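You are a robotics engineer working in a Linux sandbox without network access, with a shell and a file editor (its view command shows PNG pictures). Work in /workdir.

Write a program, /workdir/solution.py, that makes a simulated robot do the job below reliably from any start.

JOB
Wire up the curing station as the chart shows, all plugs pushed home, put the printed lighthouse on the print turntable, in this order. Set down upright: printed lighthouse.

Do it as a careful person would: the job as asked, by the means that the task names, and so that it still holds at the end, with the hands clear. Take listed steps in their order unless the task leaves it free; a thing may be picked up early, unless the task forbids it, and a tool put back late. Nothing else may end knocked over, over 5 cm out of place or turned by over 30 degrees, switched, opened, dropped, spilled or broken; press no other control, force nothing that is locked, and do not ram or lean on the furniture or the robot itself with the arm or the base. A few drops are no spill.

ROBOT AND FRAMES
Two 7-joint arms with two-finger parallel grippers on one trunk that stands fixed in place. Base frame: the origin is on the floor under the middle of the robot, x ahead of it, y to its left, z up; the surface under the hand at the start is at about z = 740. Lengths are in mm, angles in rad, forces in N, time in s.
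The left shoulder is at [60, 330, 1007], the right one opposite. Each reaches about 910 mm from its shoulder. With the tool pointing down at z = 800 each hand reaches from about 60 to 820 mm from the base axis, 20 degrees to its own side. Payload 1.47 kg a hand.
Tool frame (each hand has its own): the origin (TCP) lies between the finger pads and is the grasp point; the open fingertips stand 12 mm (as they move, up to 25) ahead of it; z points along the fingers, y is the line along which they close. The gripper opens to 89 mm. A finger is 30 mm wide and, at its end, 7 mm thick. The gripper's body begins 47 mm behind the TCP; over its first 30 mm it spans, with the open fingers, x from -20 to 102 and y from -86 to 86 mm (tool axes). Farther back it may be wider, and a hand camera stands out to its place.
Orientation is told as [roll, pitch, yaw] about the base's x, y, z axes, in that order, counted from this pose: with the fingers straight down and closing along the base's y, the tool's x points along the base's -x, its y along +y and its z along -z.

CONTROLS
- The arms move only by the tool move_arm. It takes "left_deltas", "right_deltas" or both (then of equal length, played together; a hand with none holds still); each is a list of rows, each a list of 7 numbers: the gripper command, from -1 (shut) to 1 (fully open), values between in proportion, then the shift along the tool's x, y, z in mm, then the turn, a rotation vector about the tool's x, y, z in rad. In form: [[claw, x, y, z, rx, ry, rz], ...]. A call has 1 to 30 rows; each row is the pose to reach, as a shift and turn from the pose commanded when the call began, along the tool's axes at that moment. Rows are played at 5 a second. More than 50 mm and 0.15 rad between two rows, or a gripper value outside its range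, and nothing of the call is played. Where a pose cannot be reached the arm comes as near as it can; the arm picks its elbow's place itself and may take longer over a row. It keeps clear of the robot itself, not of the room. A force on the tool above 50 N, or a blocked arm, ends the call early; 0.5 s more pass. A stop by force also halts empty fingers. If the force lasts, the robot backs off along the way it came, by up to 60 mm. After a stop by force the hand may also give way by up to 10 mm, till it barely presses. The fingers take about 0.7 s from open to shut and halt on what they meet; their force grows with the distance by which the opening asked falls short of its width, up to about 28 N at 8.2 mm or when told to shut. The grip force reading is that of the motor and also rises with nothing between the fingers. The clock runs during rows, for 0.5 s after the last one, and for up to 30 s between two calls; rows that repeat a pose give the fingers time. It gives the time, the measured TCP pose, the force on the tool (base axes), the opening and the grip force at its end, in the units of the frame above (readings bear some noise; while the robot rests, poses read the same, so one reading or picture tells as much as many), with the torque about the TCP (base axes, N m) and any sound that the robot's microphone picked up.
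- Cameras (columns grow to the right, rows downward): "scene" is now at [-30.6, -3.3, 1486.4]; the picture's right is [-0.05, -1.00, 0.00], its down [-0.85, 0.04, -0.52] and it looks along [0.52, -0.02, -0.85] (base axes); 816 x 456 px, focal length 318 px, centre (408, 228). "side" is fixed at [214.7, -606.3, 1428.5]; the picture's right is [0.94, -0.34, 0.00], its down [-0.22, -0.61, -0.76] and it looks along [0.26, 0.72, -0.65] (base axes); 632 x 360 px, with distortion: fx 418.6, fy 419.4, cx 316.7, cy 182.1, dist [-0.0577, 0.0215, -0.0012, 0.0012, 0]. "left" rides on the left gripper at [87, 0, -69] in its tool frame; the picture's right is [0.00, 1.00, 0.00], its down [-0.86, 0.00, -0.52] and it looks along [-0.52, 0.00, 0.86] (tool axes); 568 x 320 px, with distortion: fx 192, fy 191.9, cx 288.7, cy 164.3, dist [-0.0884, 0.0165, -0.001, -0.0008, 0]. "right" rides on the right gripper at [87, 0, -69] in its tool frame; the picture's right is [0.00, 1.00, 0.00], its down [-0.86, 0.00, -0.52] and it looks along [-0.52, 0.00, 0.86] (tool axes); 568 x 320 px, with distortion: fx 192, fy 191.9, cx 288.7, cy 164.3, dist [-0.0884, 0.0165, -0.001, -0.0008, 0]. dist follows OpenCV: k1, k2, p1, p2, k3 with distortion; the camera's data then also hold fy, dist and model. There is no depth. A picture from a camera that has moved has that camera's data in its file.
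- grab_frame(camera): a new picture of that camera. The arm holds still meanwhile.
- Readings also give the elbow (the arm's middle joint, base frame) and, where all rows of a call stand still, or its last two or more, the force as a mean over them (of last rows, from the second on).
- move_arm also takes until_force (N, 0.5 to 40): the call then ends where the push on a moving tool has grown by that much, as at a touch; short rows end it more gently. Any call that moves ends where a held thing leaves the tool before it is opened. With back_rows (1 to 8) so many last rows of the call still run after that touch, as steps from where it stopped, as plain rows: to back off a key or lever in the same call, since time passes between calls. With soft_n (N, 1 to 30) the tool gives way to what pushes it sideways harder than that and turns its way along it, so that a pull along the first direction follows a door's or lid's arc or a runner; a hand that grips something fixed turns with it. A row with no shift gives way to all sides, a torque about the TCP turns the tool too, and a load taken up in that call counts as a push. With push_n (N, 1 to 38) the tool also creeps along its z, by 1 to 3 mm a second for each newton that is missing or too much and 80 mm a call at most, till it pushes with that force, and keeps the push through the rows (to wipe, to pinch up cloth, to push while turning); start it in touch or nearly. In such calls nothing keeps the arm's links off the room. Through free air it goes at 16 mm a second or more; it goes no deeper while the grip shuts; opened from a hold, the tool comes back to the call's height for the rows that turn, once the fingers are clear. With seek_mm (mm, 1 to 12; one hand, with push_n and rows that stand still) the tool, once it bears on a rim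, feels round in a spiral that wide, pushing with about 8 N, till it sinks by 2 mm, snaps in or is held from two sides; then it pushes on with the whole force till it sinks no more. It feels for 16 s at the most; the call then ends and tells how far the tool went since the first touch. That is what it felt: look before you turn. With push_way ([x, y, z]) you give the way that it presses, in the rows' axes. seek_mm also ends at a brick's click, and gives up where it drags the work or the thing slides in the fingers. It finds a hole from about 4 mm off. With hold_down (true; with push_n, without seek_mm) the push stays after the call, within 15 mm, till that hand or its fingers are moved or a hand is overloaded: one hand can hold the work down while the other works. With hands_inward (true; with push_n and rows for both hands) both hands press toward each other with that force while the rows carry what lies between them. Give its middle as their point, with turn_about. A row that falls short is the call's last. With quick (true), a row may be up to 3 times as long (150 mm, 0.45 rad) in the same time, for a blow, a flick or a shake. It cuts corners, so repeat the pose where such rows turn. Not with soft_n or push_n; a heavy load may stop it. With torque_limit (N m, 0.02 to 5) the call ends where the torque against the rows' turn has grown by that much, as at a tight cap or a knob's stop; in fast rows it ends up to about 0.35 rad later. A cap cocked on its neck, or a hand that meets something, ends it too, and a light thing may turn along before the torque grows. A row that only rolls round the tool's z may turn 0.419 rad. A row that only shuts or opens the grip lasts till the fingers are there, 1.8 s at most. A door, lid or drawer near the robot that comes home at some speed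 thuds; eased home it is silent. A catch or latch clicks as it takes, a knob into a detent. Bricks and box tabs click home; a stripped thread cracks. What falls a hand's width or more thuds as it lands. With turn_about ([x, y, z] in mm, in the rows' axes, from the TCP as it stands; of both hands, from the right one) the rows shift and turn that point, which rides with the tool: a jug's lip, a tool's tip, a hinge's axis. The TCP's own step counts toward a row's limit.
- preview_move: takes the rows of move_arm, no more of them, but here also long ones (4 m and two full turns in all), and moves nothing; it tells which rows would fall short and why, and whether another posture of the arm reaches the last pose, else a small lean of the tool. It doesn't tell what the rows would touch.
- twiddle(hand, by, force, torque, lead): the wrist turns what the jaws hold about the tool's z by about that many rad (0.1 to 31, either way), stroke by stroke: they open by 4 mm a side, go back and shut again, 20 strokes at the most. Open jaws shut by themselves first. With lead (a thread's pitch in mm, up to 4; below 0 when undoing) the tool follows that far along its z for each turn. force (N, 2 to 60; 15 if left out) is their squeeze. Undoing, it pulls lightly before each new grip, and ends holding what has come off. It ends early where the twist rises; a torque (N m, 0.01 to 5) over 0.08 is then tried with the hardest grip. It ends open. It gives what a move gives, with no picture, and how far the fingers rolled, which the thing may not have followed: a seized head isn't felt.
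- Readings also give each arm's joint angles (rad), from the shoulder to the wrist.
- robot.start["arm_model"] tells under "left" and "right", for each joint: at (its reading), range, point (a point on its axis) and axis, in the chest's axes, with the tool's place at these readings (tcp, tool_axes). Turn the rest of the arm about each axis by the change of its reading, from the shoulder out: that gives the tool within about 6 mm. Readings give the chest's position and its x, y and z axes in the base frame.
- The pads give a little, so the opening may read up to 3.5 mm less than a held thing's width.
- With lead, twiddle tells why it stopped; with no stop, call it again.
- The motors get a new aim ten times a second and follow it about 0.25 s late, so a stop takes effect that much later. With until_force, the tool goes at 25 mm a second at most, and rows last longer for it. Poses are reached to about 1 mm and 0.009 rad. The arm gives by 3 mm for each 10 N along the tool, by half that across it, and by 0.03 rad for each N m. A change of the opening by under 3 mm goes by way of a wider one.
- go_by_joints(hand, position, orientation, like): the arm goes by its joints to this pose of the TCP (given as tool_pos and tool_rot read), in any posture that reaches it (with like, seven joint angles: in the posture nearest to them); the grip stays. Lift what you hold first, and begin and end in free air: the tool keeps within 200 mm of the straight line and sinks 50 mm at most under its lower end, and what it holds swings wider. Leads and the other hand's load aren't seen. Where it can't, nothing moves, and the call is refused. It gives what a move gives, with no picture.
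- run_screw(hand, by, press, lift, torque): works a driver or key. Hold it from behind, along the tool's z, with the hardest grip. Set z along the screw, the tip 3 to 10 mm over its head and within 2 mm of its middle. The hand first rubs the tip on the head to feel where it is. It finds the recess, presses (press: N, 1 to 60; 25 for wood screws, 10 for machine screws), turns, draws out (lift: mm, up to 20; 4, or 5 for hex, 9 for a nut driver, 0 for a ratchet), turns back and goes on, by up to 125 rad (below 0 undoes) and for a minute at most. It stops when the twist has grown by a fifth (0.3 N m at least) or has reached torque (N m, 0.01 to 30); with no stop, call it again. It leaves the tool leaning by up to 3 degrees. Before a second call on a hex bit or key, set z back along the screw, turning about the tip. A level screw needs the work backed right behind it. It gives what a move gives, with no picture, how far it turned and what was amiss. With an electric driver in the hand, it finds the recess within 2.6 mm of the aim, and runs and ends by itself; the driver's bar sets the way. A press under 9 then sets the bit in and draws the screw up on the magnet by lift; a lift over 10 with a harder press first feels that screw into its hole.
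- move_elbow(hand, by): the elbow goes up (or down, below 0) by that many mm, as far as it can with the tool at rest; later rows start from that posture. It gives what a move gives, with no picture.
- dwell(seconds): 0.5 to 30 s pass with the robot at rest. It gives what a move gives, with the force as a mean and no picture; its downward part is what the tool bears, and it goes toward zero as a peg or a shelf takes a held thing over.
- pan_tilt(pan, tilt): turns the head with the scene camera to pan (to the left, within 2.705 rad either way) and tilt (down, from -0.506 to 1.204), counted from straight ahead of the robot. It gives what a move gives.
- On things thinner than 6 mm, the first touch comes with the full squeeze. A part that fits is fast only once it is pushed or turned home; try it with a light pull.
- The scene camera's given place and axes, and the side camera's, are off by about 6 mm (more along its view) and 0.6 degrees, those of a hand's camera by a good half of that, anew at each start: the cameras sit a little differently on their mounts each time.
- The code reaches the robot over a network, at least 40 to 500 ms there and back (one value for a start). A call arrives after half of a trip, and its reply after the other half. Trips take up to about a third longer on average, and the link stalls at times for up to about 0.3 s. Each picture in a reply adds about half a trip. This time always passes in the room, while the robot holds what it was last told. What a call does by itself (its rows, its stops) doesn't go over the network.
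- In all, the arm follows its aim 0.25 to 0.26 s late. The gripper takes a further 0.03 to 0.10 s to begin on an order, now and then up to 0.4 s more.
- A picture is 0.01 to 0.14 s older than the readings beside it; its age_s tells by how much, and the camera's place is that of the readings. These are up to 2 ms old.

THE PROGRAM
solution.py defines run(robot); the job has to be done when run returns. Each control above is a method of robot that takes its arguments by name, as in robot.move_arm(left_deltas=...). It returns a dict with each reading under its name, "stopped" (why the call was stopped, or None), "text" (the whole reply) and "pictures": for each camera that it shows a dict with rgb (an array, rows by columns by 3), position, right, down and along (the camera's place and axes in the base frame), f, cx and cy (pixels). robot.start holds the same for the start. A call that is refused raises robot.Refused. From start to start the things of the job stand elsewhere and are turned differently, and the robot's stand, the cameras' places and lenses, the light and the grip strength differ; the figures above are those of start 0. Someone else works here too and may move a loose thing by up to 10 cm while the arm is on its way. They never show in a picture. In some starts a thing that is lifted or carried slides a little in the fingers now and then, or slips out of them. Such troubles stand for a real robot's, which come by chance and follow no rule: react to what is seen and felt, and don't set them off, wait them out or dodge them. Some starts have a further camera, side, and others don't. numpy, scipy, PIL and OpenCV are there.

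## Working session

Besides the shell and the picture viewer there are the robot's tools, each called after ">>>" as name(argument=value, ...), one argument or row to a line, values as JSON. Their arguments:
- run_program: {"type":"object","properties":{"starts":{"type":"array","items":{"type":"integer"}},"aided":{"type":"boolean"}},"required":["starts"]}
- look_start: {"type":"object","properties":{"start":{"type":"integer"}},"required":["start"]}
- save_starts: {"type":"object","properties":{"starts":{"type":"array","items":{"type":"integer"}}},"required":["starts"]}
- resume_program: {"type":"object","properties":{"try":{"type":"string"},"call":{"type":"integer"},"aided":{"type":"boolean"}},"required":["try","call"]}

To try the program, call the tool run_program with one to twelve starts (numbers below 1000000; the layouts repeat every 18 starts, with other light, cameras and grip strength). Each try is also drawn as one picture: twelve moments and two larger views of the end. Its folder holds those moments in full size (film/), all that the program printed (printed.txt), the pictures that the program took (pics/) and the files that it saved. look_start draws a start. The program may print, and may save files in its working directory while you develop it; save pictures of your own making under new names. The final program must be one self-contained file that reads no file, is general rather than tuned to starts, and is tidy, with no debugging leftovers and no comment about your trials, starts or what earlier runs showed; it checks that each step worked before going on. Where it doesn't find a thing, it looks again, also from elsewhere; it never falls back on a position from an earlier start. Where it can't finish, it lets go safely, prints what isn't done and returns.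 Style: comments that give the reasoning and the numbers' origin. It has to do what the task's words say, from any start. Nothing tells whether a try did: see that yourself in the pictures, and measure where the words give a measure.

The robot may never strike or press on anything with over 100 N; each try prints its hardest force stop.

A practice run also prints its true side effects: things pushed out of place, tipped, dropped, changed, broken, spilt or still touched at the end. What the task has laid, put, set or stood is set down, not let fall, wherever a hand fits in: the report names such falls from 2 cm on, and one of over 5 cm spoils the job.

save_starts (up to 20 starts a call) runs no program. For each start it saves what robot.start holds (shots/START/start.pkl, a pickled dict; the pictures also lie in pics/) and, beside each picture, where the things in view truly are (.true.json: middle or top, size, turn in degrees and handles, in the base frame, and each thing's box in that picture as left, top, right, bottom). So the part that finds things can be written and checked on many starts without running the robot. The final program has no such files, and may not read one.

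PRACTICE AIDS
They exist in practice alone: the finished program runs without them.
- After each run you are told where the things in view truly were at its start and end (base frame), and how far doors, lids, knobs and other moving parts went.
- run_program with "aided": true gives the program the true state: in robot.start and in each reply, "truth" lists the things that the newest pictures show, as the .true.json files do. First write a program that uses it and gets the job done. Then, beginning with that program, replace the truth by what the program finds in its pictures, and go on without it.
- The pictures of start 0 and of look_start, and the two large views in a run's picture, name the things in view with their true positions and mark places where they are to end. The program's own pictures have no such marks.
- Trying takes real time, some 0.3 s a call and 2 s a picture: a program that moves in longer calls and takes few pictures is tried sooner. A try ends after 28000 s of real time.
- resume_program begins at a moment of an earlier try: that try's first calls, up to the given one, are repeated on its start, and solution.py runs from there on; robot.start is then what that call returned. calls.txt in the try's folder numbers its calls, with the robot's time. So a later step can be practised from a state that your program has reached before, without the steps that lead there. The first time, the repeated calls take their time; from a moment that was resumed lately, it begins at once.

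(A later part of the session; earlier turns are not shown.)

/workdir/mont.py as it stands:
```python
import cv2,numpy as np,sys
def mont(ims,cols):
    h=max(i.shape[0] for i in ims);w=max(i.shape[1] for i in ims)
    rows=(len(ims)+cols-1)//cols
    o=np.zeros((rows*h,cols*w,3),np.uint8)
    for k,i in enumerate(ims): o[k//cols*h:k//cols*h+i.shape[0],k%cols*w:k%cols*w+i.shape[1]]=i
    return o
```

```bash
cd /workdir; cat > lib0.py <<'E'
import numpy as np, time, pickle
from scipy.spatial.transform import Rotation as Rot
R0=np.diag([-1.,1.,-1.])
def rpy(r): return Rot.from_euler('xyz',r).as_matrix()@R0
def ori(yaw,tilt): return rpy([0,-tilt,yaw])
class B:
    def __init__(s,robot):
        s.r=robot; s.last=robot.start; s.claw={'left':1.,'right':1.}
    def pose(s,h): return np.array(s.last[h+'_tool_pos']),rpy(s.last[h+'_tool_rot'])
    def rows(s,h,p,R,claw,step=45,rstep=.14):
        p0,Ra=s.pose(h); d=Ra.T@(np.array(p,float)-p0); w=Rot.from_matrix(Ra.T@R).as_rotvec()
        n=int(max(1,np.ceil(np.linalg.norm(d)/step),np.ceil(np.linalg.norm(w)/rstep)))
        return [[claw,*map(float,d*k/n),*map(float,w*k/n)] for k in range(1,n+1)]
    def go(s,h,p,R=None,claw=None,step=45,hold=0,verbose=True,**kw):
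        if R is None: R=s.pose(h)[1]
        if claw is not None: s.claw[h]=claw
        rows=s.rows(h,p,R,s.claw[h],step); rows+= [rows[-1]]*hold
        t=time.time()
        s.last=s.r.move_arm(**{h+'_deltas':rows},**kw)
        if verbose: s.show(h,p,t)
        return s.last
    def show(s,h,p=None,t=0):
        L=s.last
        print(h,'to',None if p is None else np.round(p,1),'->',L[h+'_tool_pos'],L[h+'_tool_rot'],'F',L[h+'_wrist_force'],'gap',L[h+'_finger_gap'],L[h+'_grip_force'],'q',L[h+'_joint angles'],'stop',L['stopped'],'clk',L['clock'],list(L['pictures']))
E
cat lib0.py > solution.py; cat >> solution.py <<'E'
def run(robot):
    b=B(robot)
    print(robot.start.keys()); print(dir(robot))
    r=b.go('left',[330,380,1050])
    print(r['text']); print(r.keys())
    b.go('right',[500,-62,900])
    b.go('right',[480,-62,830])
    b.go('right',[540,-62,820],claw=-.3,hold=3)
    b.go('right',[529,-29,800],claw=-.3,hold=3)
    b.go('right',[540,-20,830],ori(0,.3),claw=-1,hold=3)
    b.go('right',[500,-155,840],ori(0,.5),claw=1,hold=3)
    b.go('right',[500,0,840],ori(0,.5),claw=1,hold=3)
    b.go('right',[500,150,840],ori(0,.5),claw=1,hold=3)
    r=robot.grab_frame(camera='right'); print(r['text'],r.keys())
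    b.go('right',[380,-380,1050],ori(0,0))
    r=robot.pan_tilt(pan=0,tilt=.9); print(r['text'],list(r['pictures']))
    r=robot.preview_move(right_deltas=[[1,0,0,0,0,0,1.0],[1,-500,0,0,0,0,0]]); print(r['text'],r.keys())
    r=robot.dwell(seconds=1); print(r['text'],r.keys())
E
```

```text
(no output)
```

>>> run_program(
  starts=[0],
  aided=true,
)

```text
start 0: the program ran to its end; ended at 23 s after 14 calls; force stops 0; side effects: none; picture: runs/002_start0/film.png
truly, at the start (base frame, mm): red lead middle [275.0, -8.0, 742.0]; red plug middle [391.0, 28.0, 747.0], turned -89.0 degrees; red plug middle [392.0, -38.0, 747.0], turned -89.0 degrees; green lead middle [388.0, -211.0, 743.0]; green plug middle [490.0, -147.0, 747.0], turned -74.0 degrees; green plug middle [509.0, -210.0, 747.0], turned -74.0 degrees; blue lead middle [364.0, 202.0, 743.0]; blue plug middle [465.0, 269.0, 747.0], turned -72.0 degrees; blue plug middle [485.0, 206.0, 747.0], turned -72.0 degrees; yellow lead middle [415.0, -64.0, 745.0]; yellow plug middle [529.0, -29.0, 747.0], turned -89.0 degrees; yellow plug middle [531.0, -95.0, 747.0], turned -89.0 degrees; printed lighthouse middle [326.0, 312.0, 770.0], turned -150.0 degrees; print turntable top [625.0, -155.0, 816.0], turned -90.0 degrees; enamel pot middle [328.0, 480.0, 761.0], turned -90.0 degrees; long mould wall middle [461.0, -445.0, 773.0], turned -90.0 degrees
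truly, at the end (base frame, mm): red lead middle [275.0, -8.0, 742.0]; red plug middle [391.0, 28.0, 747.0], turned -89.0 degrees; red plug middle [392.0, -38.0, 747.0], turned -89.0 degrees; green lead middle [388.0, -211.0, 743.0]; green plug middle [490.0, -147.0, 747.0], turned -74.0 degrees; green plug middle [509.0, -210.0, 747.0], turned -74.0 degrees; blue lead middle [364.0, 202.0, 743.0]; blue plug middle [465.0, 269.0, 747.0], turned -72.0 degrees; blue plug middle [485.0, 206.0, 747.0], turned -72.0 degrees; yellow lead middle [415.0, -64.0, 745.0]; yellow plug middle [529.0, -29.0, 747.0], turned -89.0 degrees; yellow plug middle [531.0, -95.0, 747.0], turned -89.0 degrees; printed lighthouse middle [326.0, 312.0, 770.0], turned -150.0 degrees; print turntable top [625.0, -155.0, 816.0], turned -90.0 degrees; short mould wall middle [369.0, -445.0, 773.0], turned -90.0 degrees; short mould wall middle [415.0, -445.0, 773.0], turned -90.0 degrees
keys(['stopped', 'text', 'taken', 'truth', 'pictures'])
right to [ 380 -380 1050] -> [380.5, -382.2, 1047.8] [0.0, 0.0, 0.004] F [0.0, 0.1, -0.2] gap 89.0 0.1 q [0.698, -0.693, -0.623, 2.278, -0.384, 1.466, -2.909] stop None clk 19.9 []
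clock: 21.2
left_tool_pos: [330.8, 379.3, 1048.4]
left_tool_rot: [0.0, -0.002, 0.0]
left_wrist_force: [-0.7, 0.5, 0.4]
left_wrist_torque: [0.0, 0.05, -0.02]
left_finger_gap: 88.6
left_grip_force: 0.0
left_joint angles: [1.148, -1.182, -0.712, 2.342, -0.674, 1.81, -2.496]
left_elbow: [-13.2, 576.5, 1153.2]
right_tool_pos: [380.8, -382.1, 1048.1]
right_tool_rot: [-0.002, 0.002, 0.004]
right_wrist_force: [0.1, -0.2, -0.3]
right_wrist_torque: [-0.01, -0.03, 0.01]
right_finger_gap: 89.0
right_grip_force: 0.0
right_joint angles: [0.698, -0.691, -0.623, 2.276, -0.386, 1.466, -2.909]
right_elbow: [-39.1, -450.6, 1259.7]
chest position: [-0.0, -0.2, 1006.9]
chest axes: [[1.0, 0.0, 0.0], [0.0, 1.0, 0.0], [0.0, 0.0, 1.0]]
head pan, tilt: [0.0, 0.899] []
right hand would fall short: row 2 (row 2: the arm is stretched; short by 169.0 mm and 0.332 rad; no clear posture reaches the last pose from here) dict_keys(['stopped', 'text', 'right hand would fall short', 'truth', 'pictures'])
clock: 23.2
left_tool_pos: [330.8, 379.3, 1048.4]
left_tool_rot: [0.0, -0.002, 0.0]
left_wrist_force: [-0.6, 0.2, -0.6]
left_mean force: [0.06, 0.2, -0.22]
left_wrist_torque: [0.01, -0.04, -0.01]
left_finger_gap: 88.6
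left_grip_force: 0.0
left_joint angles: [1.148, -1.182, -0.712, 2.342, -0.674, 1.81, -2.496]
left_elbow: [-13.2, 576.5, 1153.2]
right_tool_pos: [380.8, -382.1, 1048.1]
right_tool_rot: [-0.002, 0.002, 0.004]
right_wrist_force: [0.2, 0.0, 0.2]
right_mean force: [-0.02, -0.07, -0.18]
right_wrist_torque: [-0.01, 0.01, 0.0]
right_finger_gap: 89.0
right_grip_force: 0.0
right_joint angles: [0.698, -0.691, -0.623, 2.276, -0.386, 1.466, -2.909]
right_elbow: [-39.1, -450.6, 1259.7]
chest position: [-0.0, -0.2, 1006.9]
chest axes: [[1.0, 0.0, 0.0], [0.0, 1.0, 0.0], [0.0, 0.0, 1.0]]
head pan, tilt: [0.0, 0.899] dict_keys(['stopped', 'text', 'clock', 'left_tool_pos', 'left_tool_rot', 'left_wrist_force', 'left_mean force', 'left_wrist_torque', 'left_finger_gap', 'left_grip_force', 'left_joint angles', 'left_elbow', 'right_tool_pos', 'right_tool_rot', 'right_wrist_force', 'right_mean force', 'right_wrist_torque', 'right_finger_gap', 'right_grip_force', 'right_joint angles', 'right_elbow', 'chest position', 'chest axes', 'head pan, tilt', 'truth', 'pictures'])
```

```bash
cd /workdir; ls -R | grep -v shots | head -60; ls
```

```text
.:
lib0.py
mont.py
pics
runs
solution.py
start0
tr.py
v

./pics:

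./runs:
002_start0

./runs/002_start0:
calls.txt
film
film.png
pics
printed.txt
solution.py

./runs/002_start0/film:
00_0s.png
01_0s.png
02_6s.png
03_6s.png
04_6s.png
05_12s.png
06_12s.png
07_20s.png
08_20s.png
09_20s.png
10_23s.png
11_23s.png

./runs/002_start0/pics:
000_left.json
000_left.png
000_right.json
000_right.png
000_scene.json
000_scene.png
000_side.json
000_side.png
012_right.json
012_right.png

0
1
10
11
12
13
14
15
16
17
2
lib0.py
mont.py
pics
runs
shots
solution.py
start0
tr.py
v
```

```bash
cd /workdir; cat runs/002_start0/printed.txt | cut -c1-400 | grep -v '^left_\|^right_\|^chest'; cat runs/002_start0/calls.txt | cut -c1-200
```

```text
dict_keys(['stopped', 'text', 'clock', 'left_tool_pos', 'left_tool_rot', 'left_wrist_force', 'left_wrist_torque', 'left_finger_gap', 'left_grip_force', 'left_joint angles', 'left_elbow', 'right_tool_pos', 'right_tool_rot', 'right_wrist_force', 'right_wrist_torque', 'right_finger_gap', 'right_grip_force', 'right_joint angles', 'right_elbow', 'chest position', 'chest axes', 'head pan, tilt', 'truth'
['Refused', '__class__', '__delattr__', '__dict__', '__dir__', '__doc__', '__eq__', '__firstlineno__', '__format__', '__ge__', '__getattr__', '__getattribute__', '__getstate__', '__gt__', '__hash__', '__init__', '__init_subclass__', '__le__', '__lt__', '__module__', '__ne__', '__new__', '__reduce__', '__reduce_ex__', '__repr__', '__setattr__', '__sizeof__', '__static_attributes__', '__str__', '__s
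left to [ 330  380 1050] -> [331.0, 379.3, 1048.6] [0.0, -0.003, 0.002] F [-0.5, -0.1, 0.1] gap 88.6 0.0 q [1.148, -1.183, -0.712, 2.342, -0.674, 1.808, -2.496] stop None clk 1.7 []
clock: 1.7
left joints allow a turn about the tool's z of: [1.396, -6.283]
head pan, tilt: [-0.045, 1.019]
dict_keys(['stopped', 'text', 'clock', 'left_tool_pos', 'left_tool_rot', 'left_wrist_force', 'left_wrist_torque', 'left_finger_gap', 'left_grip_force', 'left_joint angles', 'left_elbow', 'right_tool_pos', 'right_tool_rot', 'right_wrist_force', 'right_wrist_torque', 'right_finger_gap', 'right_grip_force', 'right_joint angles', 'right_elbow', "left joints allow a turn about the tool's z of", 'chest 
right to [500 -62 900] -> [500.4, -60.2, 899.9] [-0.002, 0.002, 0.0] F [0.7, 0.6, 0.3] gap 88.9 0.0 q [0.642, 0.225, -0.099, 1.96, 0.026, 0.96, -2.611] stop None clk 3.2 []
right to [480 -62 830] -> [477.3, -62.6, 832.1] [0.0, 0.0, 0.0] F [0.6, 0.0, 0.5] gap 88.9 0.1 q [0.644, 0.271, -0.077, 2.117, 0.03, 0.756, -2.594] stop None clk 4.3 []
right to [540 -62 820] -> [542.2, -62.7, 816.7] [-0.002, 0.0, 0.0] F [-1.0, 0.4, -0.5] gap 30.7 0.1 q [0.609, 0.459, -0.113, 1.887, 0.068, 0.801, -2.681] stop None clk 6.1 []
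right to [529 -29 800] -> [531.1, -27.6, 801.5] [-0.002, 0.0, 0.0] F [-0.4, 0.3, 0.6] gap 30.7 0.0 q [0.651, 0.51, -0.089, 1.855, 0.059, 0.78, -2.611] stop None clk 7.6 []
right to [540 -20 830] -> [538.0, -20.9, 830.7] [0.003, -0.295, 0.0] F [-0.7, 0.2, -0.3] gap 0.0 22.6 q [0.817, 0.379, -0.218, 2.063, -0.197, 0.473, -2.354] stop None clk 9.5 []
right to [ 500 -155  840] -> [498.6, -158.8, 841.4] [0.0, -0.504, 0.002] F [-1.1, 0.0, -0.5] gap 89.0 0.1 q [0.908, 0.068, -0.599, 2.527, -0.993, 0.136, -1.862] stop None clk 11.7 []
right to [500   0 840] -> [501.1, 1.5, 840.0] [0.0, -0.501, -0.001] F [-0.6, 0.1, 0.6] gap 89.0 0.1 q [1.087, 0.305, -0.415, 2.215, -0.663, 0.326, -1.827] stop None clk 13.8 []
right to [500 150 840] -> [500.9, 152.6, 837.1] [0.0, -0.501, -0.001] F [0.1, 0.4, -0.1] gap 89.0 0.0 q [1.145, 0.609, -0.272, 1.728, -0.466, 0.569, -1.833] stop None clk 15.9 []
taken dict_keys(['stopped', 'text', 'taken', 'truth', 'pictures'])
right to [ 380 -380 1050] -> [380.5, -382.2, 1047.8] [0.0, 0.0, 0.004] F [0.0, 0.1, -0.2] gap 89.0 0.1 q [0.698, -0.693, -0.623, 2.278, -0.384, 1.466, -2.909] stop None clk 19.9 []
clock: 21.2
head pan, tilt: [0.0, 0.899] []
right hand would fall short: row 2 (row 2: the arm is stretched; short by 169.0 mm and 0.332 rad; no clear posture reaches the last pose from here) dict_keys(['stopped', 'text', 'right hand would fall short', 'truth', 'pictures'])
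clock: 23.2
head pan, tilt: [0.0, 0.899] dict_keys(['stopped', 'text', 'clock', 'left_tool_pos', 'left_tool_rot', 'left_wrist_force', 'left_mean force', 'left_wrist_torque', 'left_finger_gap', 'left_grip_force', 'left_joint angles', 'left_elbow', 'right_tool_pos', 'right_tool_rot', 'right_wrist_force', 'right_mean force', 'right_wrist_torque', 'right_finger_gap', 'right_grip_force', 'right_joint angles', 'rig
1 1.7 s move_arm
2 3.2 s move_arm
3 4.3 s move_arm
4 6.1 s move_arm
5 7.6 s move_arm
6 9.5 s move_arm
7 11.7 s move_arm
8 13.8 s move_arm
9 15.9 s move_arm
10 16.1 s grab_frame
11 19.9 s move_arm
12 21.2 s pan_tilt
13 21.5 s preview_move
14 23.2 s dwell
```

View /workdir/runs/002_start0/film.png

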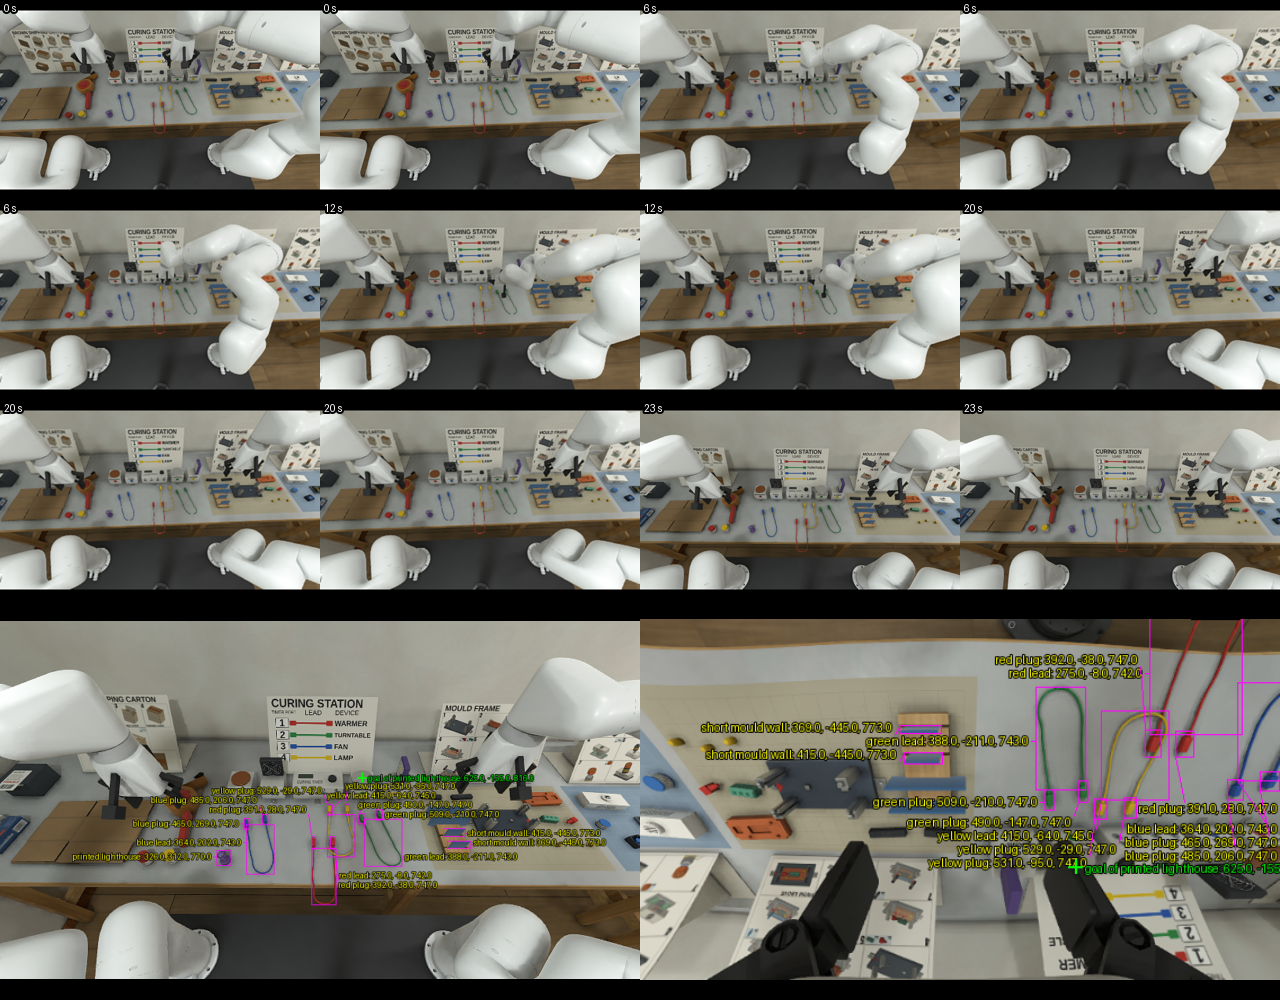

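```bash
cd /workdir; cat > lib0.py <<'E'
import numpy as np, time, pickle
from scipy.spatial.transform import Rotation as Rot
R0=np.diag([-1.,1.,-1.])
def rpy(r): return Rot.from_euler('xyz',r).as_matrix()@R0
def ori(yaw,tilt): return rpy([0,-tilt,yaw])
class B:
    def __init__(s,robot):
        s.r=robot; s.last=robot.start; s.claw={'left':1.,'right':1.}
        s.cmd={h:s.pose(h) for h in s.claw}; s.log=[]
    def pose(s,h): return np.array(s.last[h+'_tool_pos']),rpy(s.last[h+'_tool_rot'])
    def rows(s,h,p,R,claw,step=45,rstep=.14):
        p0,Ra=s.cmd[h]; d=Ra.T@(np.array(p,float)-p0); w=Rot.from_matrix(Ra.T@R).as_rotvec()
        n=int(max(1,np.ceil(np.linalg.norm(d)/step),np.ceil(np.linalg.norm(w)/rstep)))
        return [[claw,*map(float,d*k/n),*map(float,w*k/n)] for k in range(1,n+1)]
    def go(s,h,p=None,R=None,claw=None,step=45,hold=2,verbose=True,**kw):
        if R is None: R=s.cmd[h][1]
        if p is None: p=s.cmd[h][0]
        if claw is not None: s.claw[h]=claw
        rows=s.rows(h,p,R,s.claw[h],step); rows+= [rows[-1]]*hold
        t=time.time()
        s.last=s.r.move_arm(**{h+'_deltas':rows},**kw)
        s.cmd[h]=(np.array(p,float),R)
        if s.last['stopped']: s.cmd[h]=s.pose(h)
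        if verbose: s.show(h,p,t)
        return s.last
    def show(s,h,p=None,t=0):
        L=s.last
        print(h,'to',None if p is None else np.round(p,1),'->',L[h+'_tool_pos'],L[h+'_tool_rot'],'F',L[h+'_wrist_force'],L.get(h+'_mean force'),'T',L[h+'_wrist_torque'],'gap',L[h+'_finger_gap'],L[h+'_grip_force'],'q',L[h+'_joint angles'],'stop',L['stopped'],'clk',L['clock'],
          {k:v for k,v in L.items() if not k.startswith(('left_','right_','chest','head','text','truth','pictures','clock','stopped'))})
    def pic(s,c):
        r=s.r.grab_frame(camera=c); p=r['pictures'][c]
        s.log.append(dict(cam=c,pic=p,read={k:v for k,v in s.last.items() if k!='pictures'},truth=r.get('truth')))
        pickle.dump(s.log,open('log.pkl','wb')); print('pic',len(s.log)-1,c)
        return p
E
cat lib0.py > solution.py; cat >> solution.py <<'E'
def run(robot):
    b=B(robot); h='right'
    b.go('left',[330,380,1050])
    b.go(h,[500,-62,900]); b.pic(h)
    b.go(h,[520,-62,800]); b.pic(h)
    b.go(h,[529,-29,790],claw=-.3,hold=3); b.pic(h)
    b.go(h,[529,-29,755],step=5,until_force=5,hold=0); b.pic(h)
    p=b.pose(h)[0]
    b.go(h,p+[0,0,40]); 
    b.go(h,[555,0,810],ori(0,.3),claw=-1,hold=3); b.pic(h)
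    b.go(h,[540,-155,810],ori(0,.3),claw=1,hold=3); b.pic(h)
    b.go(h,[540,-265,810]); b.pic(h)
    b.go(h,[540,0,810]); b.pic(h)
    b.go(h,[540,150,810]); b.pic(h)
    b.go(h,[540,260,810]); b.pic(h)
    b.go(h,[450,0,880],ori(0,.6)); b.pic(h)
    b.go(h,[400,0,900],ori(0,0));
    b.go(h,[380,-380,1050],ori(0,0))
    h='left'
    b.go(h,[326,312,850],ori(0,0)); b.pic(h)
    b.go(h,[290,312,800],ori(0,0)); b.pic(h)
    b.go(h,[330,380,1050]); b.pic('scene')
E
```

```text
(no output)
```

>>> run_program(
  starts=[0],
  aided=true,
)

```text
start 0: the program ran to its end; ended at 41 s after 32 calls; force stops 0; side effects: none; picture: runs/003_start0/film.png
truly, at the start (base frame, mm): red lead middle [275.0, -8.0, 742.0]; red plug middle [391.0, 28.0, 747.0], turned -89.0 degrees; red plug middle [392.0, -38.0, 747.0], turned -89.0 degrees; green lead middle [388.0, -211.0, 743.0]; green plug middle [490.0, -147.0, 747.0], turned -74.0 degrees; green plug middle [509.0, -210.0, 747.0], turned -74.0 degrees; blue lead middle [364.0, 202.0, 743.0]; blue plug middle [465.0, 269.0, 747.0], turned -72.0 degrees; blue plug middle [485.0, 206.0, 747.0], turned -72.0 degrees; yellow lead middle [415.0, -64.0, 745.0]; yellow plug middle [529.0, -29.0, 747.0], turned -89.0 degrees; yellow plug middle [531.0, -95.0, 747.0], turned -89.0 degrees; printed lighthouse middle [326.0, 312.0, 770.0], turned -150.0 degrees; print turntable top [625.0, -155.0, 816.0], turned -90.0 degrees; enamel pot middle [328.0, 480.0, 761.0], turned -90.0 degrees; long mould wall middle [461.0, -445.0, 773.0], turned -90.0 degrees
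truly, at the end (base frame, mm): red lead middle [275.0, -8.0, 742.0]; red plug middle [391.0, 28.0, 747.0], turned -89.0 degrees; red plug middle [392.0, -38.0, 747.0], turned -89.0 degrees; green lead middle [388.0, -211.0, 743.0]; green plug middle [490.0, -147.0, 747.0], turned -74.0 degrees; green plug middle [509.0, -210.0, 747.0], turned -74.0 degrees; blue lead middle [364.0, 202.0, 743.0]; blue plug middle [465.0, 269.0, 747.0], turned -72.0 degrees; blue plug middle [485.0, 206.0, 747.0], turned -72.0 degrees; yellow lead middle [415.0, -64.0, 745.0]; yellow plug middle [529.0, -29.0, 747.0], turned -89.0 degrees; yellow plug middle [531.0, -95.0, 747.0], turned -89.0 degrees; printed lighthouse middle [326.0, 312.0, 770.0], turned -150.0 degrees; print turntable top [625.0, -155.0, 816.0], turned -90.0 degrees; short mould wall middle [369.0, -445.0, 773.0], turned -90.0 degrees; short mould wall middle [415.0, -445.0, 773.0], turned -90.0 degrees
1.998, -0.195, 0.459, -2.313] stop None clk 21.1 {"right joints allow a turn about the tool's z of": [6.283, -1.047]}
pic 7 right
right to [540 150 810] -> [542.4, 149.9, 813.9] [-0.002, -0.302, -0.002] F [0.7, 0.0, -0.8] [-0.02, -0.11, 0.13] T [-0.01, -0.01, 0.02] gap 88.9 0.0 q [0.979, 0.759, -0.185, 1.478, -0.154, 0.719, -2.178] stop None clk 23.4 {"right joints allow a turn about the tool's z of": [5.76, -1.047]}
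pic 8 right
right to [540 260 810] -> [544.2, 261.3, 810.1] [-0.002, -0.302, -0.002] F [-0.5, 0.1, -0.2] [-0.05, 0.09, 0.55] T [0.0, 0.0, -0.02] gap 88.9 0.0 q [0.993, 1.253, -0.136, 0.588, -0.131, 1.134, -2.133] stop None clk 25.5 {"right joints allow a turn about the tool's z of": [5.411, -0.873]}
pic 9 right
right to [450   0 880] -> [449.4, 2.9, 881.1] [-0.002, -0.6, 0.002] F [0.1, 0.3, 0.2] [-0.69, -0.65, 0.23] T [0.03, 0.0, -0.02] gap 88.9 0.0 q [1.384, 0.105, -0.606, 2.34, -0.944, 0.447, -1.534] stop None clk 28.5 {"right joints allow a turn about the tool's z of": [6.109, -1.396]}
pic 10 right
right to [400   0 900] -> [400.4, 1.5, 900.1] [-0.005, -0.005, 0.002] F [0.0, 0.1, -0.7] [-0.19, -0.23, -0.04] T [0.01, -0.02, 0.02] gap 88.9 0.1 q [1.243, 0.106, -0.478, 2.129, 0.052, 0.916, -2.409] stop None clk 31.0 {"right joints allow a turn about the tool's z of": [6.109, -0.524]}
right to [ 380 -380 1050] -> [383.2, -378.1, 1050.9] [0.0, -0.002, -0.002] F [0.0, 0.3, -0.5] [-0.06, -0.37, 0.12] T [0.0, 0.02, 0.03] gap 88.9 0.1 q [0.887, -0.775, -0.719, 2.255, -0.48, 1.525, -2.789] stop None clk 34.1 {"right joints allow a turn about the tool's z of": [6.283, -1.222]}
left to [326 312 850] -> [326.0, 310.8, 844.7] [0.001, -0.002, 0.0] F [1.2, -0.8, 0.4] [0.54, -0.49, -0.97] T [-0.03, 0.02, 0.0] gap 88.6 0.0 q [1.192, -1.157, -1.155, 2.813, -1.052, 1.306, -2.26] stop None clk 36.2 {"left joints allow a turn about the tool's z of": [0.873, -6.283]}
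pic 11 left
left to [290 312 800] -> [289.0, 310.0, 796.0] [0.0, -0.002, 0.0] F [0.4, 0.9, 0.0] [0.18, -0.09, -0.27] T [-0.03, 0.04, -0.03] gap 88.6 0.0 q [1.084, -1.157, -1.285, 2.972, -1.222, 1.211, -2.231] stop None clk 38.1 {"left joints allow a turn about the tool's z of": [0.873, -6.283]}
pic 12 left
left to [ 330  380 1050] -> [331.2, 378.3, 1050.2] [0.0, -0.002, 0.0] F [1.0, -0.2, 0.3] [-0.27, 0.5, 0.41] T [0.0, -0.01, -0.01] gap 88.6 0.0 q [1.134, -1.166, -0.707, 2.339, -0.661, 1.799, -2.506] stop None clk 40.8 {"left joints allow a turn about the tool's z of": [1.396, -6.283]}
pic 13 scene
```

```bash
cd /workdir; d=$(ls -d runs/* | tail -1); ls $d $d/pics; cat $d/printed.txt
```

```text
runs/003_start0:
calls.txt
film
film.png
log.pkl
pics
printed.txt
solution.py

runs/003_start0/pics:
000_left.json
000_left.png
000_right.json
000_right.png
000_scene.json
000_scene.png
000_side.json
000_side.png
003_right.json
003_right.png
006_right.json
006_right.png
008_right.json
008_right.png
010_right.json
010_right.png
014_right.json
014_right.png
016_right.json
016_right.png
019_right.json
019_right.png
021_right.json
021_right.png
023_right.json
023_right.png
026_right.json
026_right.png
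028_right.json
028_right.png
034_left.json
034_left.png
036_left.json
036_left.png
038_scene.json
038_scene.png
left to [ 330  380 1050] -> [331.1, 379.3, 1048.3] [0.0, -0.002, 0.002] F [-0.5, -0.2, 0.1] [-0.7, 0.21, -0.16] T [0.0, 0.01, -0.02] gap 88.6 0.1 q [1.152, -1.185, -0.714, 2.342, -0.675, 1.81, -2.494] stop None clk 2.0 {"left joints allow a turn about the tool's z of": [1.396, -6.283]}
right to [500 -62 900] -> [499.4, -60.6, 899.0] [0.0, 0.0, 0.0] F [1.1, 0.2, 0.1] [0.3, 0.57, -0.6] T [0.01, -0.03, -0.02] gap 88.9 0.1 q [0.644, 0.223, -0.099, 1.967, 0.026, 0.953, -2.611] stop None clk 3.9 {"right joints allow a turn about the tool's z of": [6.283, -0.524]}
pic 0 right
right to [520 -62 800] -> [517.8, -60.7, 800.4] [0.0, 0.0, 0.0] F [-0.3, -0.3, -1.0] [0.48, -0.04, -0.44] T [-0.03, 0.01, 0.01] gap 88.9 0.0 q [0.602, 0.429, -0.075, 1.984, 0.047, 0.728, -2.642] stop None clk 6.0 {"right joints allow a turn about the tool's z of": [6.283, -1.047]}
pic 1 right
right to [529 -29 790] -> [527.9, -29.6, 790.9] [0.002, 0.003, 0.002] F [-0.6, -0.1, 1.2] [0.1, 0.21, -0.05] T [0.03, 0.01, 0.0] gap 31.0 0.0 q [0.654, 0.518, -0.093, 1.876, 0.072, 0.752, -2.621] stop None clk 7.9 {"right joints allow a turn about the tool's z of": [6.283, -1.047]}
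pic 2 right
right to [529 -29 755] -> [528.6, -29.9, 764.7] [0.002, 0.002, 0.0] F [0.8, -0.2, 0.6] None T [-0.02, -0.03, 0.01] gap 31.0 0.5 q [0.642, 0.571, -0.08, 1.876, 0.072, 0.698, -2.621] stop stopped in row 7 (right hand): the force on the tool changed by as much as was asked; the commanded pose now lies on the row's line, as far along as the tool got clk 10.3 {"right joints allow a turn about the tool's z of": [6.283, -1.047]}
pic 3 right
right to [528.6 -29.9 804.7] -> [527.9, -28.8, 807.8] [0.002, 0.002, 0.002] F [0.0, -0.6, -0.7] [0.05, -0.34, 0.82] T [0.0, 0.01, 0.02] gap 31.0 0.1 q [0.641, 0.487, -0.077, 1.868, 0.054, 0.789, -2.608] stop None clk 11.9 {"right joints allow a turn about the tool's z of": [6.283, -1.047]}
right to [555   0 810] -> [554.9, -0.6, 812.9] [-0.003, -0.304, 0.002] F [1.4, 0.4, 0.8] [0.29, 0.19, -0.1] T [0.03, 0.01, 0.01] gap 0.0 22.5 q [0.82, 0.485, -0.211, 1.96, -0.192, 0.471, -2.337] stop None clk 13.9 {"right joints allow a turn about the tool's z of": [6.283, -1.047]}
pic 4 right
right to [ 540 -155  810] -> [539.8, -155.1, 813.0] [-0.007, -0.304, 0.002] F [0.5, -0.4, -0.7] [0.17, -0.3, 0.05] T [0.0, 0.02, -0.01] gap 88.9 0.1 q [0.625, 0.255, -0.26, 2.335, -0.188, 0.284, -2.587] stop None clk 16.3 {"right joints allow a turn about the tool's z of": [6.283, -1.047]}
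pic 5 right
right to [ 540 -265  810] -> [541.2, -262.3, 812.0] [-0.007, -0.304, 0.002] F [0.2, 0.1, -0.2] [-0.15, -0.43, -0.28] T [0.01, 0.01, -0.01] gap 88.9 0.1 q [0.358, 0.187, -0.209, 2.445, -0.068, 0.215, -2.92] stop None clk 18.4 {"right joints allow a turn about the tool's z of": [6.283, -0.873]}
pic 6 right
right to [540   0 810] -> [541.5, 2.0, 811.4] [-0.007, -0.304, 0.002] F [0.6, -0.2, -0.6] [-0.06, 0.53, 0.1] T [0.03, 0.04, -0.03] gap 88.9 0.0 q [0.864, 0.466, -0.236, 1.998, -0.195, 0.459, -2.313] stop None clk 21.1 {"right joints allow a turn about the tool's z of": [6.283, -1.047]}
pic 7 right
right to [540 150 810] -> [542.4, 149.9, 813.9] [-0.002, -0.302, -0.002] F [0.7, 0.0, -0.8] [-0.02, -0.11, 0.13] T [-0.01, -0.01, 0.02] gap 88.9 0.0 q [0.979, 0.759, -0.185, 1.478, -0.154, 0.719, -2.178] stop None clk 23.4 {"right joints allow a turn about the tool's z of": [5.76, -1.047]}
pic 8 right
right to [540 260 810] -> [544.2, 261.3, 810.1] [-0.002, -0.302, -0.002] F [-0.5, 0.1, -0.2] [-0.05, 0.09, 0.55] T [0.0, 0.0, -0.02] gap 88.9 0.0 q [0.993, 1.253, -0.136, 0.588, -0.131, 1.134, -2.133] stop None clk 25.5 {"right joints allow a turn about the tool's z of": [5.411, -0.873]}
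pic 9 right
right to [450   0 880] -> [449.4, 2.9, 881.1] [-0.002, -0.6, 0.002] F [0.1, 0.3, 0.2] [-0.69, -0.65, 0.23] T [0.03, 0.0, -0.02] gap 88.9 0.0 q [1.384, 0.105, -0.606, 2.34, -0.944, 0.447, -1.534] stop None clk 28.5 {"right joints allow a turn about the tool's z of": [6.109, -1.396]}
pic 10 right
right to [400   0 900] -> [400.4, 1.5, 900.1] [-0.005, -0.005, 0.002] F [0.0, 0.1, -0.7] [-0.19, -0.23, -0.04] T [0.01, -0.02, 0.02] gap 88.9 0.1 q [1.243, 0.106, -0.478, 2.129, 0.052, 0.916, -2.409] stop None clk 31.0 {"right joints allow a turn about the tool's z of": [6.109, -0.524]}
right to [ 380 -380 1050] -> [383.2, -378.1, 1050.9] [0.0, -0.002, -0.002] F [0.0, 0.3, -0.5] [-0.06, -0.37, 0.12] T [0.0, 0.02, 0.03] gap 88.9 0.1 q [0.887, -0.775, -0.719, 2.255, -0.48, 1.525, -2.789] stop None clk 34.1 {"right joints allow a turn about the tool's z of": [6.283, -1.222]}
left to [326 312 850] -> [326.0, 310.8, 844.7] [0.001, -0.002, 0.0] F [1.2, -0.8, 0.4] [0.54, -0.49, -0.97] T [-0.03, 0.02, 0.0] gap 88.6 0.0 q [1.192, -1.157, -1.155, 2.813, -1.052, 1.306, -2.26] stop None clk 36.2 {"left joints allow a turn about the tool's z of": [0.873, -6.283]}
pic 11 left
left to [290 312 800] -> [289.0, 310.0, 796.0] [0.0, -0.002, 0.0] F [0.4, 0.9, 0.0] [0.18, -0.09, -0.27] T [-0.03, 0.04, -0.03] gap 88.6 0.0 q [1.084, -1.157, -1.285, 2.972, -1.222, 1.211, -2.231] stop None clk 38.1 {"left joints allow a turn about the tool's z of": [0.873, -6.283]}
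pic 12 left
left to [ 330  380 1050] -> [331.2, 378.3, 1050.2] [0.0, -0.002, 0.0] F [1.0, -0.2, 0.3] [-0.27, 0.5, 0.41] T [0.0, -0.01, -0.01] gap 88.6 0.0 q [1.134, -1.166, -0.707, 2.339, -0.661, 1.799, -2.506] stop None clk 40.8 {"left joints allow a turn about the tool's z of": [1.396, -6.283]}
pic 13 scene
```

```bash
cd /workdir; cat > sh.py <<'E'
import sys,glob,pickle
from mont import *
def last(): return sorted(glob.glob('runs/*'))[-1]
if __name__=='__main__':
    d=sys.argv[1]; d=last() if d=='l' else glob.glob(f'runs/{d}_*')[0]
    L=pickle.load(open(d+'/log.pkl','rb'))
    idx=eval(sys.argv[2]); sc=float(sys.argv[3]) if len(sys.argv)>3 else 1.5
    cols=int(sys.argv[4]) if len(sys.argv)>4 else 2
    crop=eval(sys.argv[5]) if len(sys.argv)>5 else None
    ims=[]
    for i in idx:
        im=L[i]['pic']['rgb'][:,:,::-1]
        if crop: im=im[crop[1]:crop[3],crop[0]:crop[2]]
        if L[i]['cam'] in('left','right'): im=im[::-1,::-1]
        im=cv2.resize(im,None,fx=sc,fy=sc,interpolation=cv2.INTER_CUBIC); cv2.putText(im,str(i),(5,20),0,.7,(255,0,255),2); ims.append(im)
    cv2.imwrite('v/s.png',mont(ims,cols))
E
python3 sh.py l "range(8)" 1.5
```

```text
(no output)
```

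View /workdir/v/s.png

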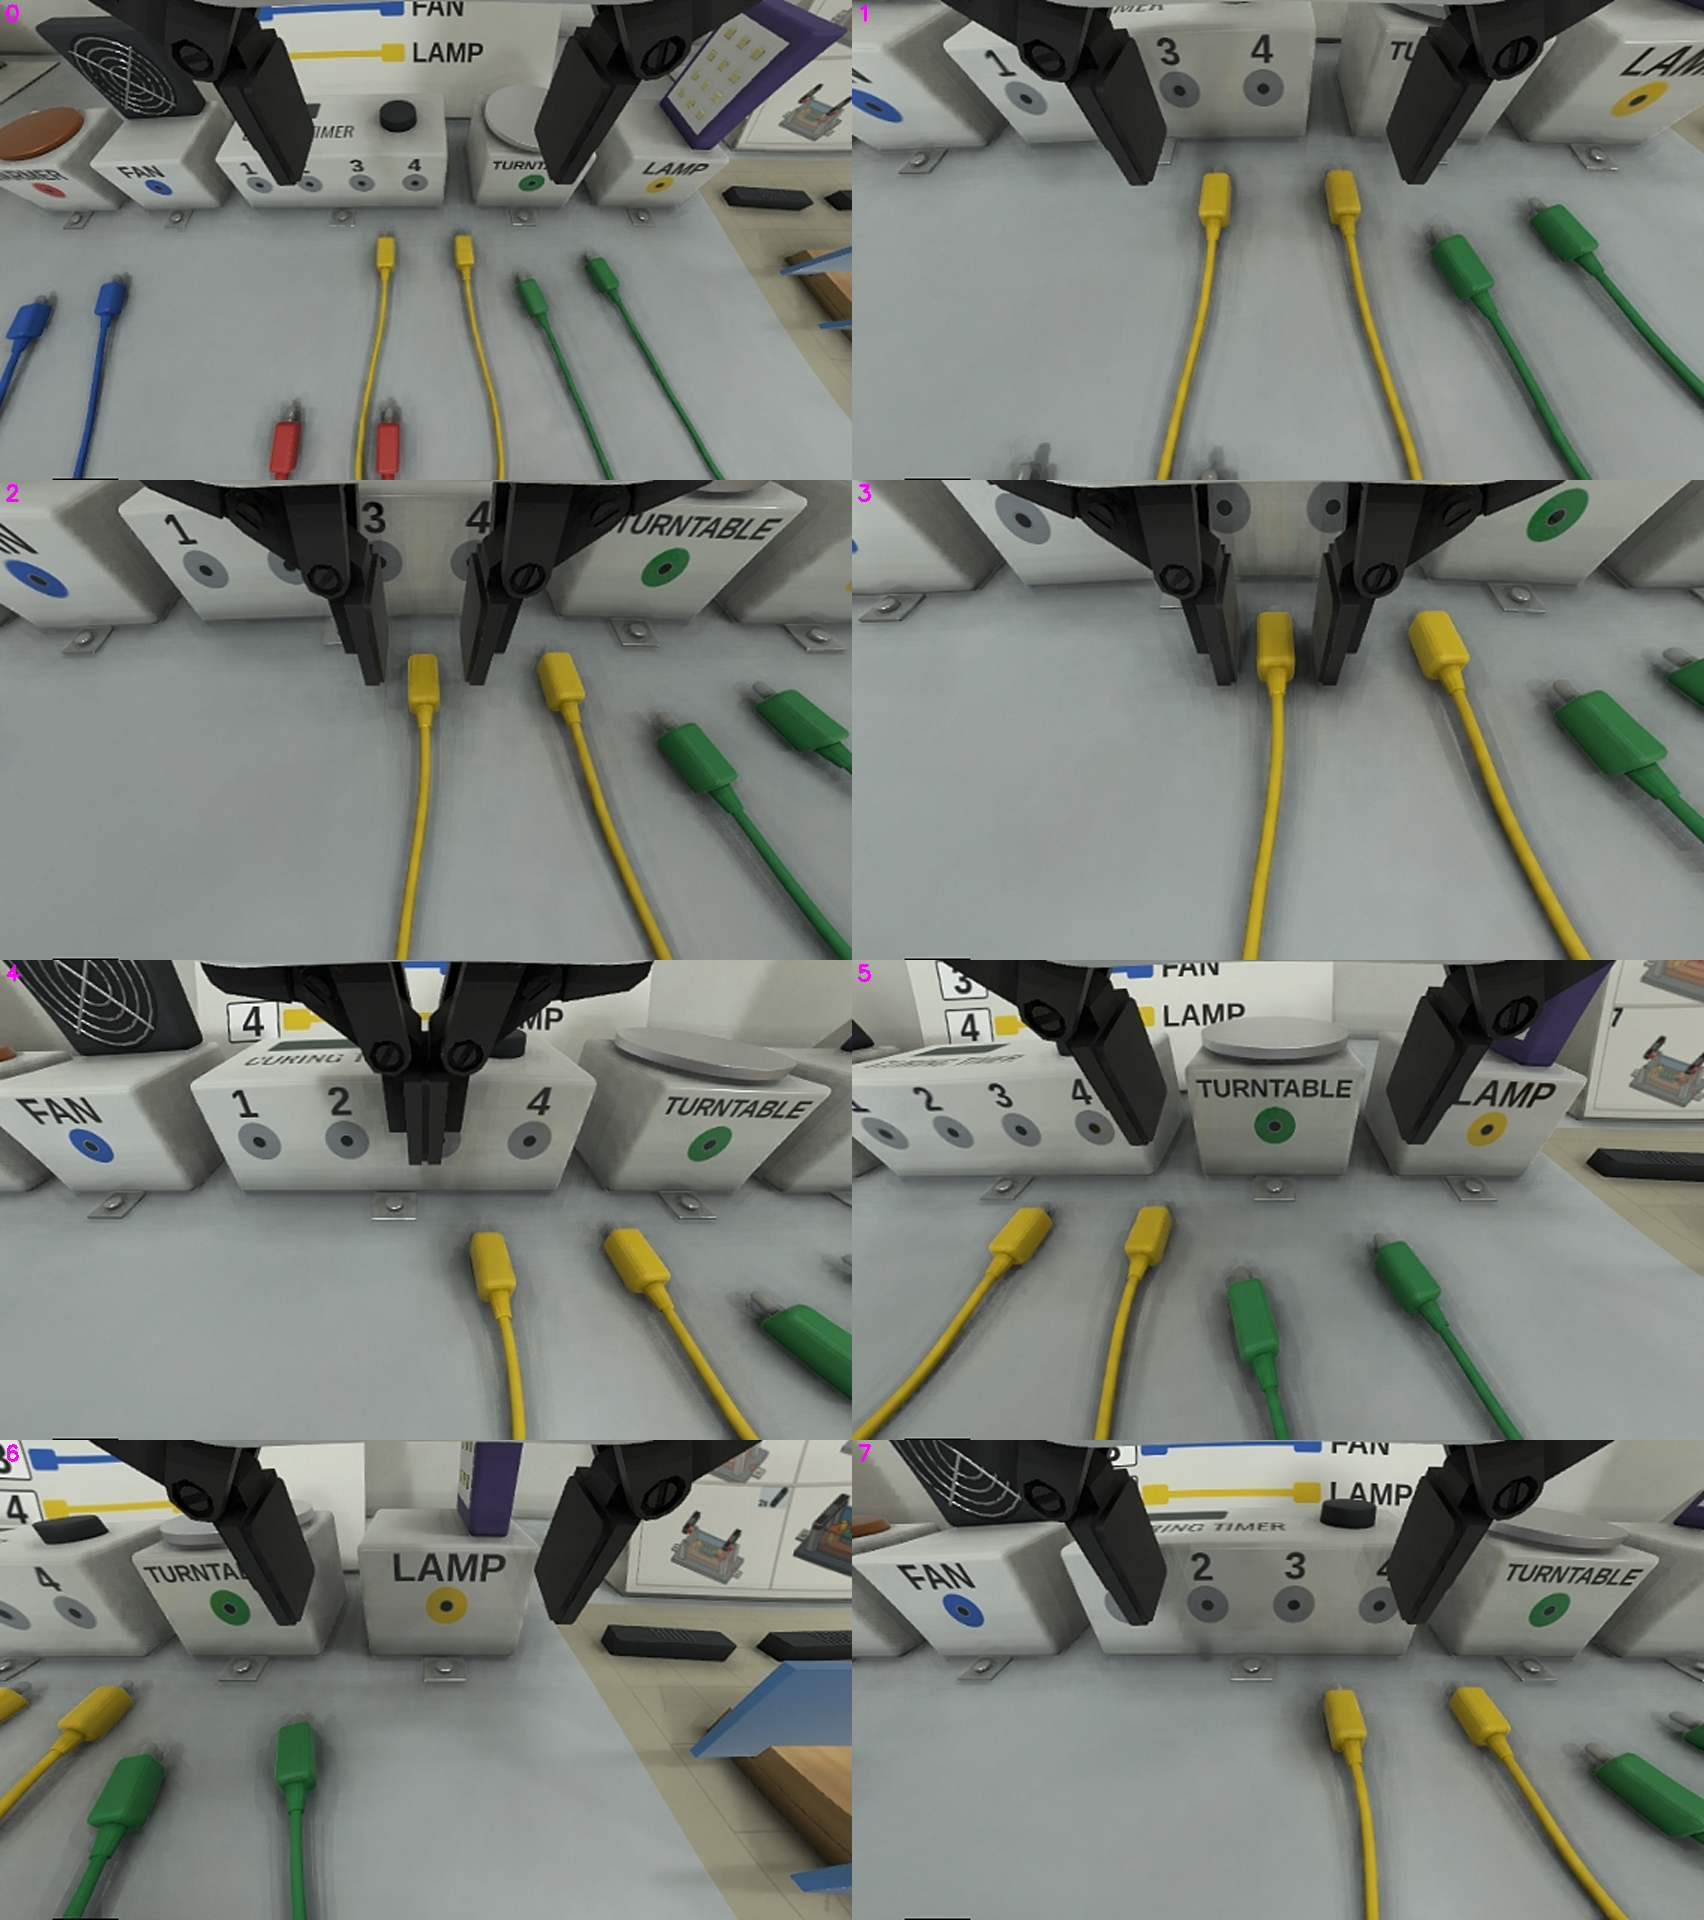

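```bash
cd /workdir; python3 sh.py l "range(8,14)" 1.3
```

```text
(no output)
```

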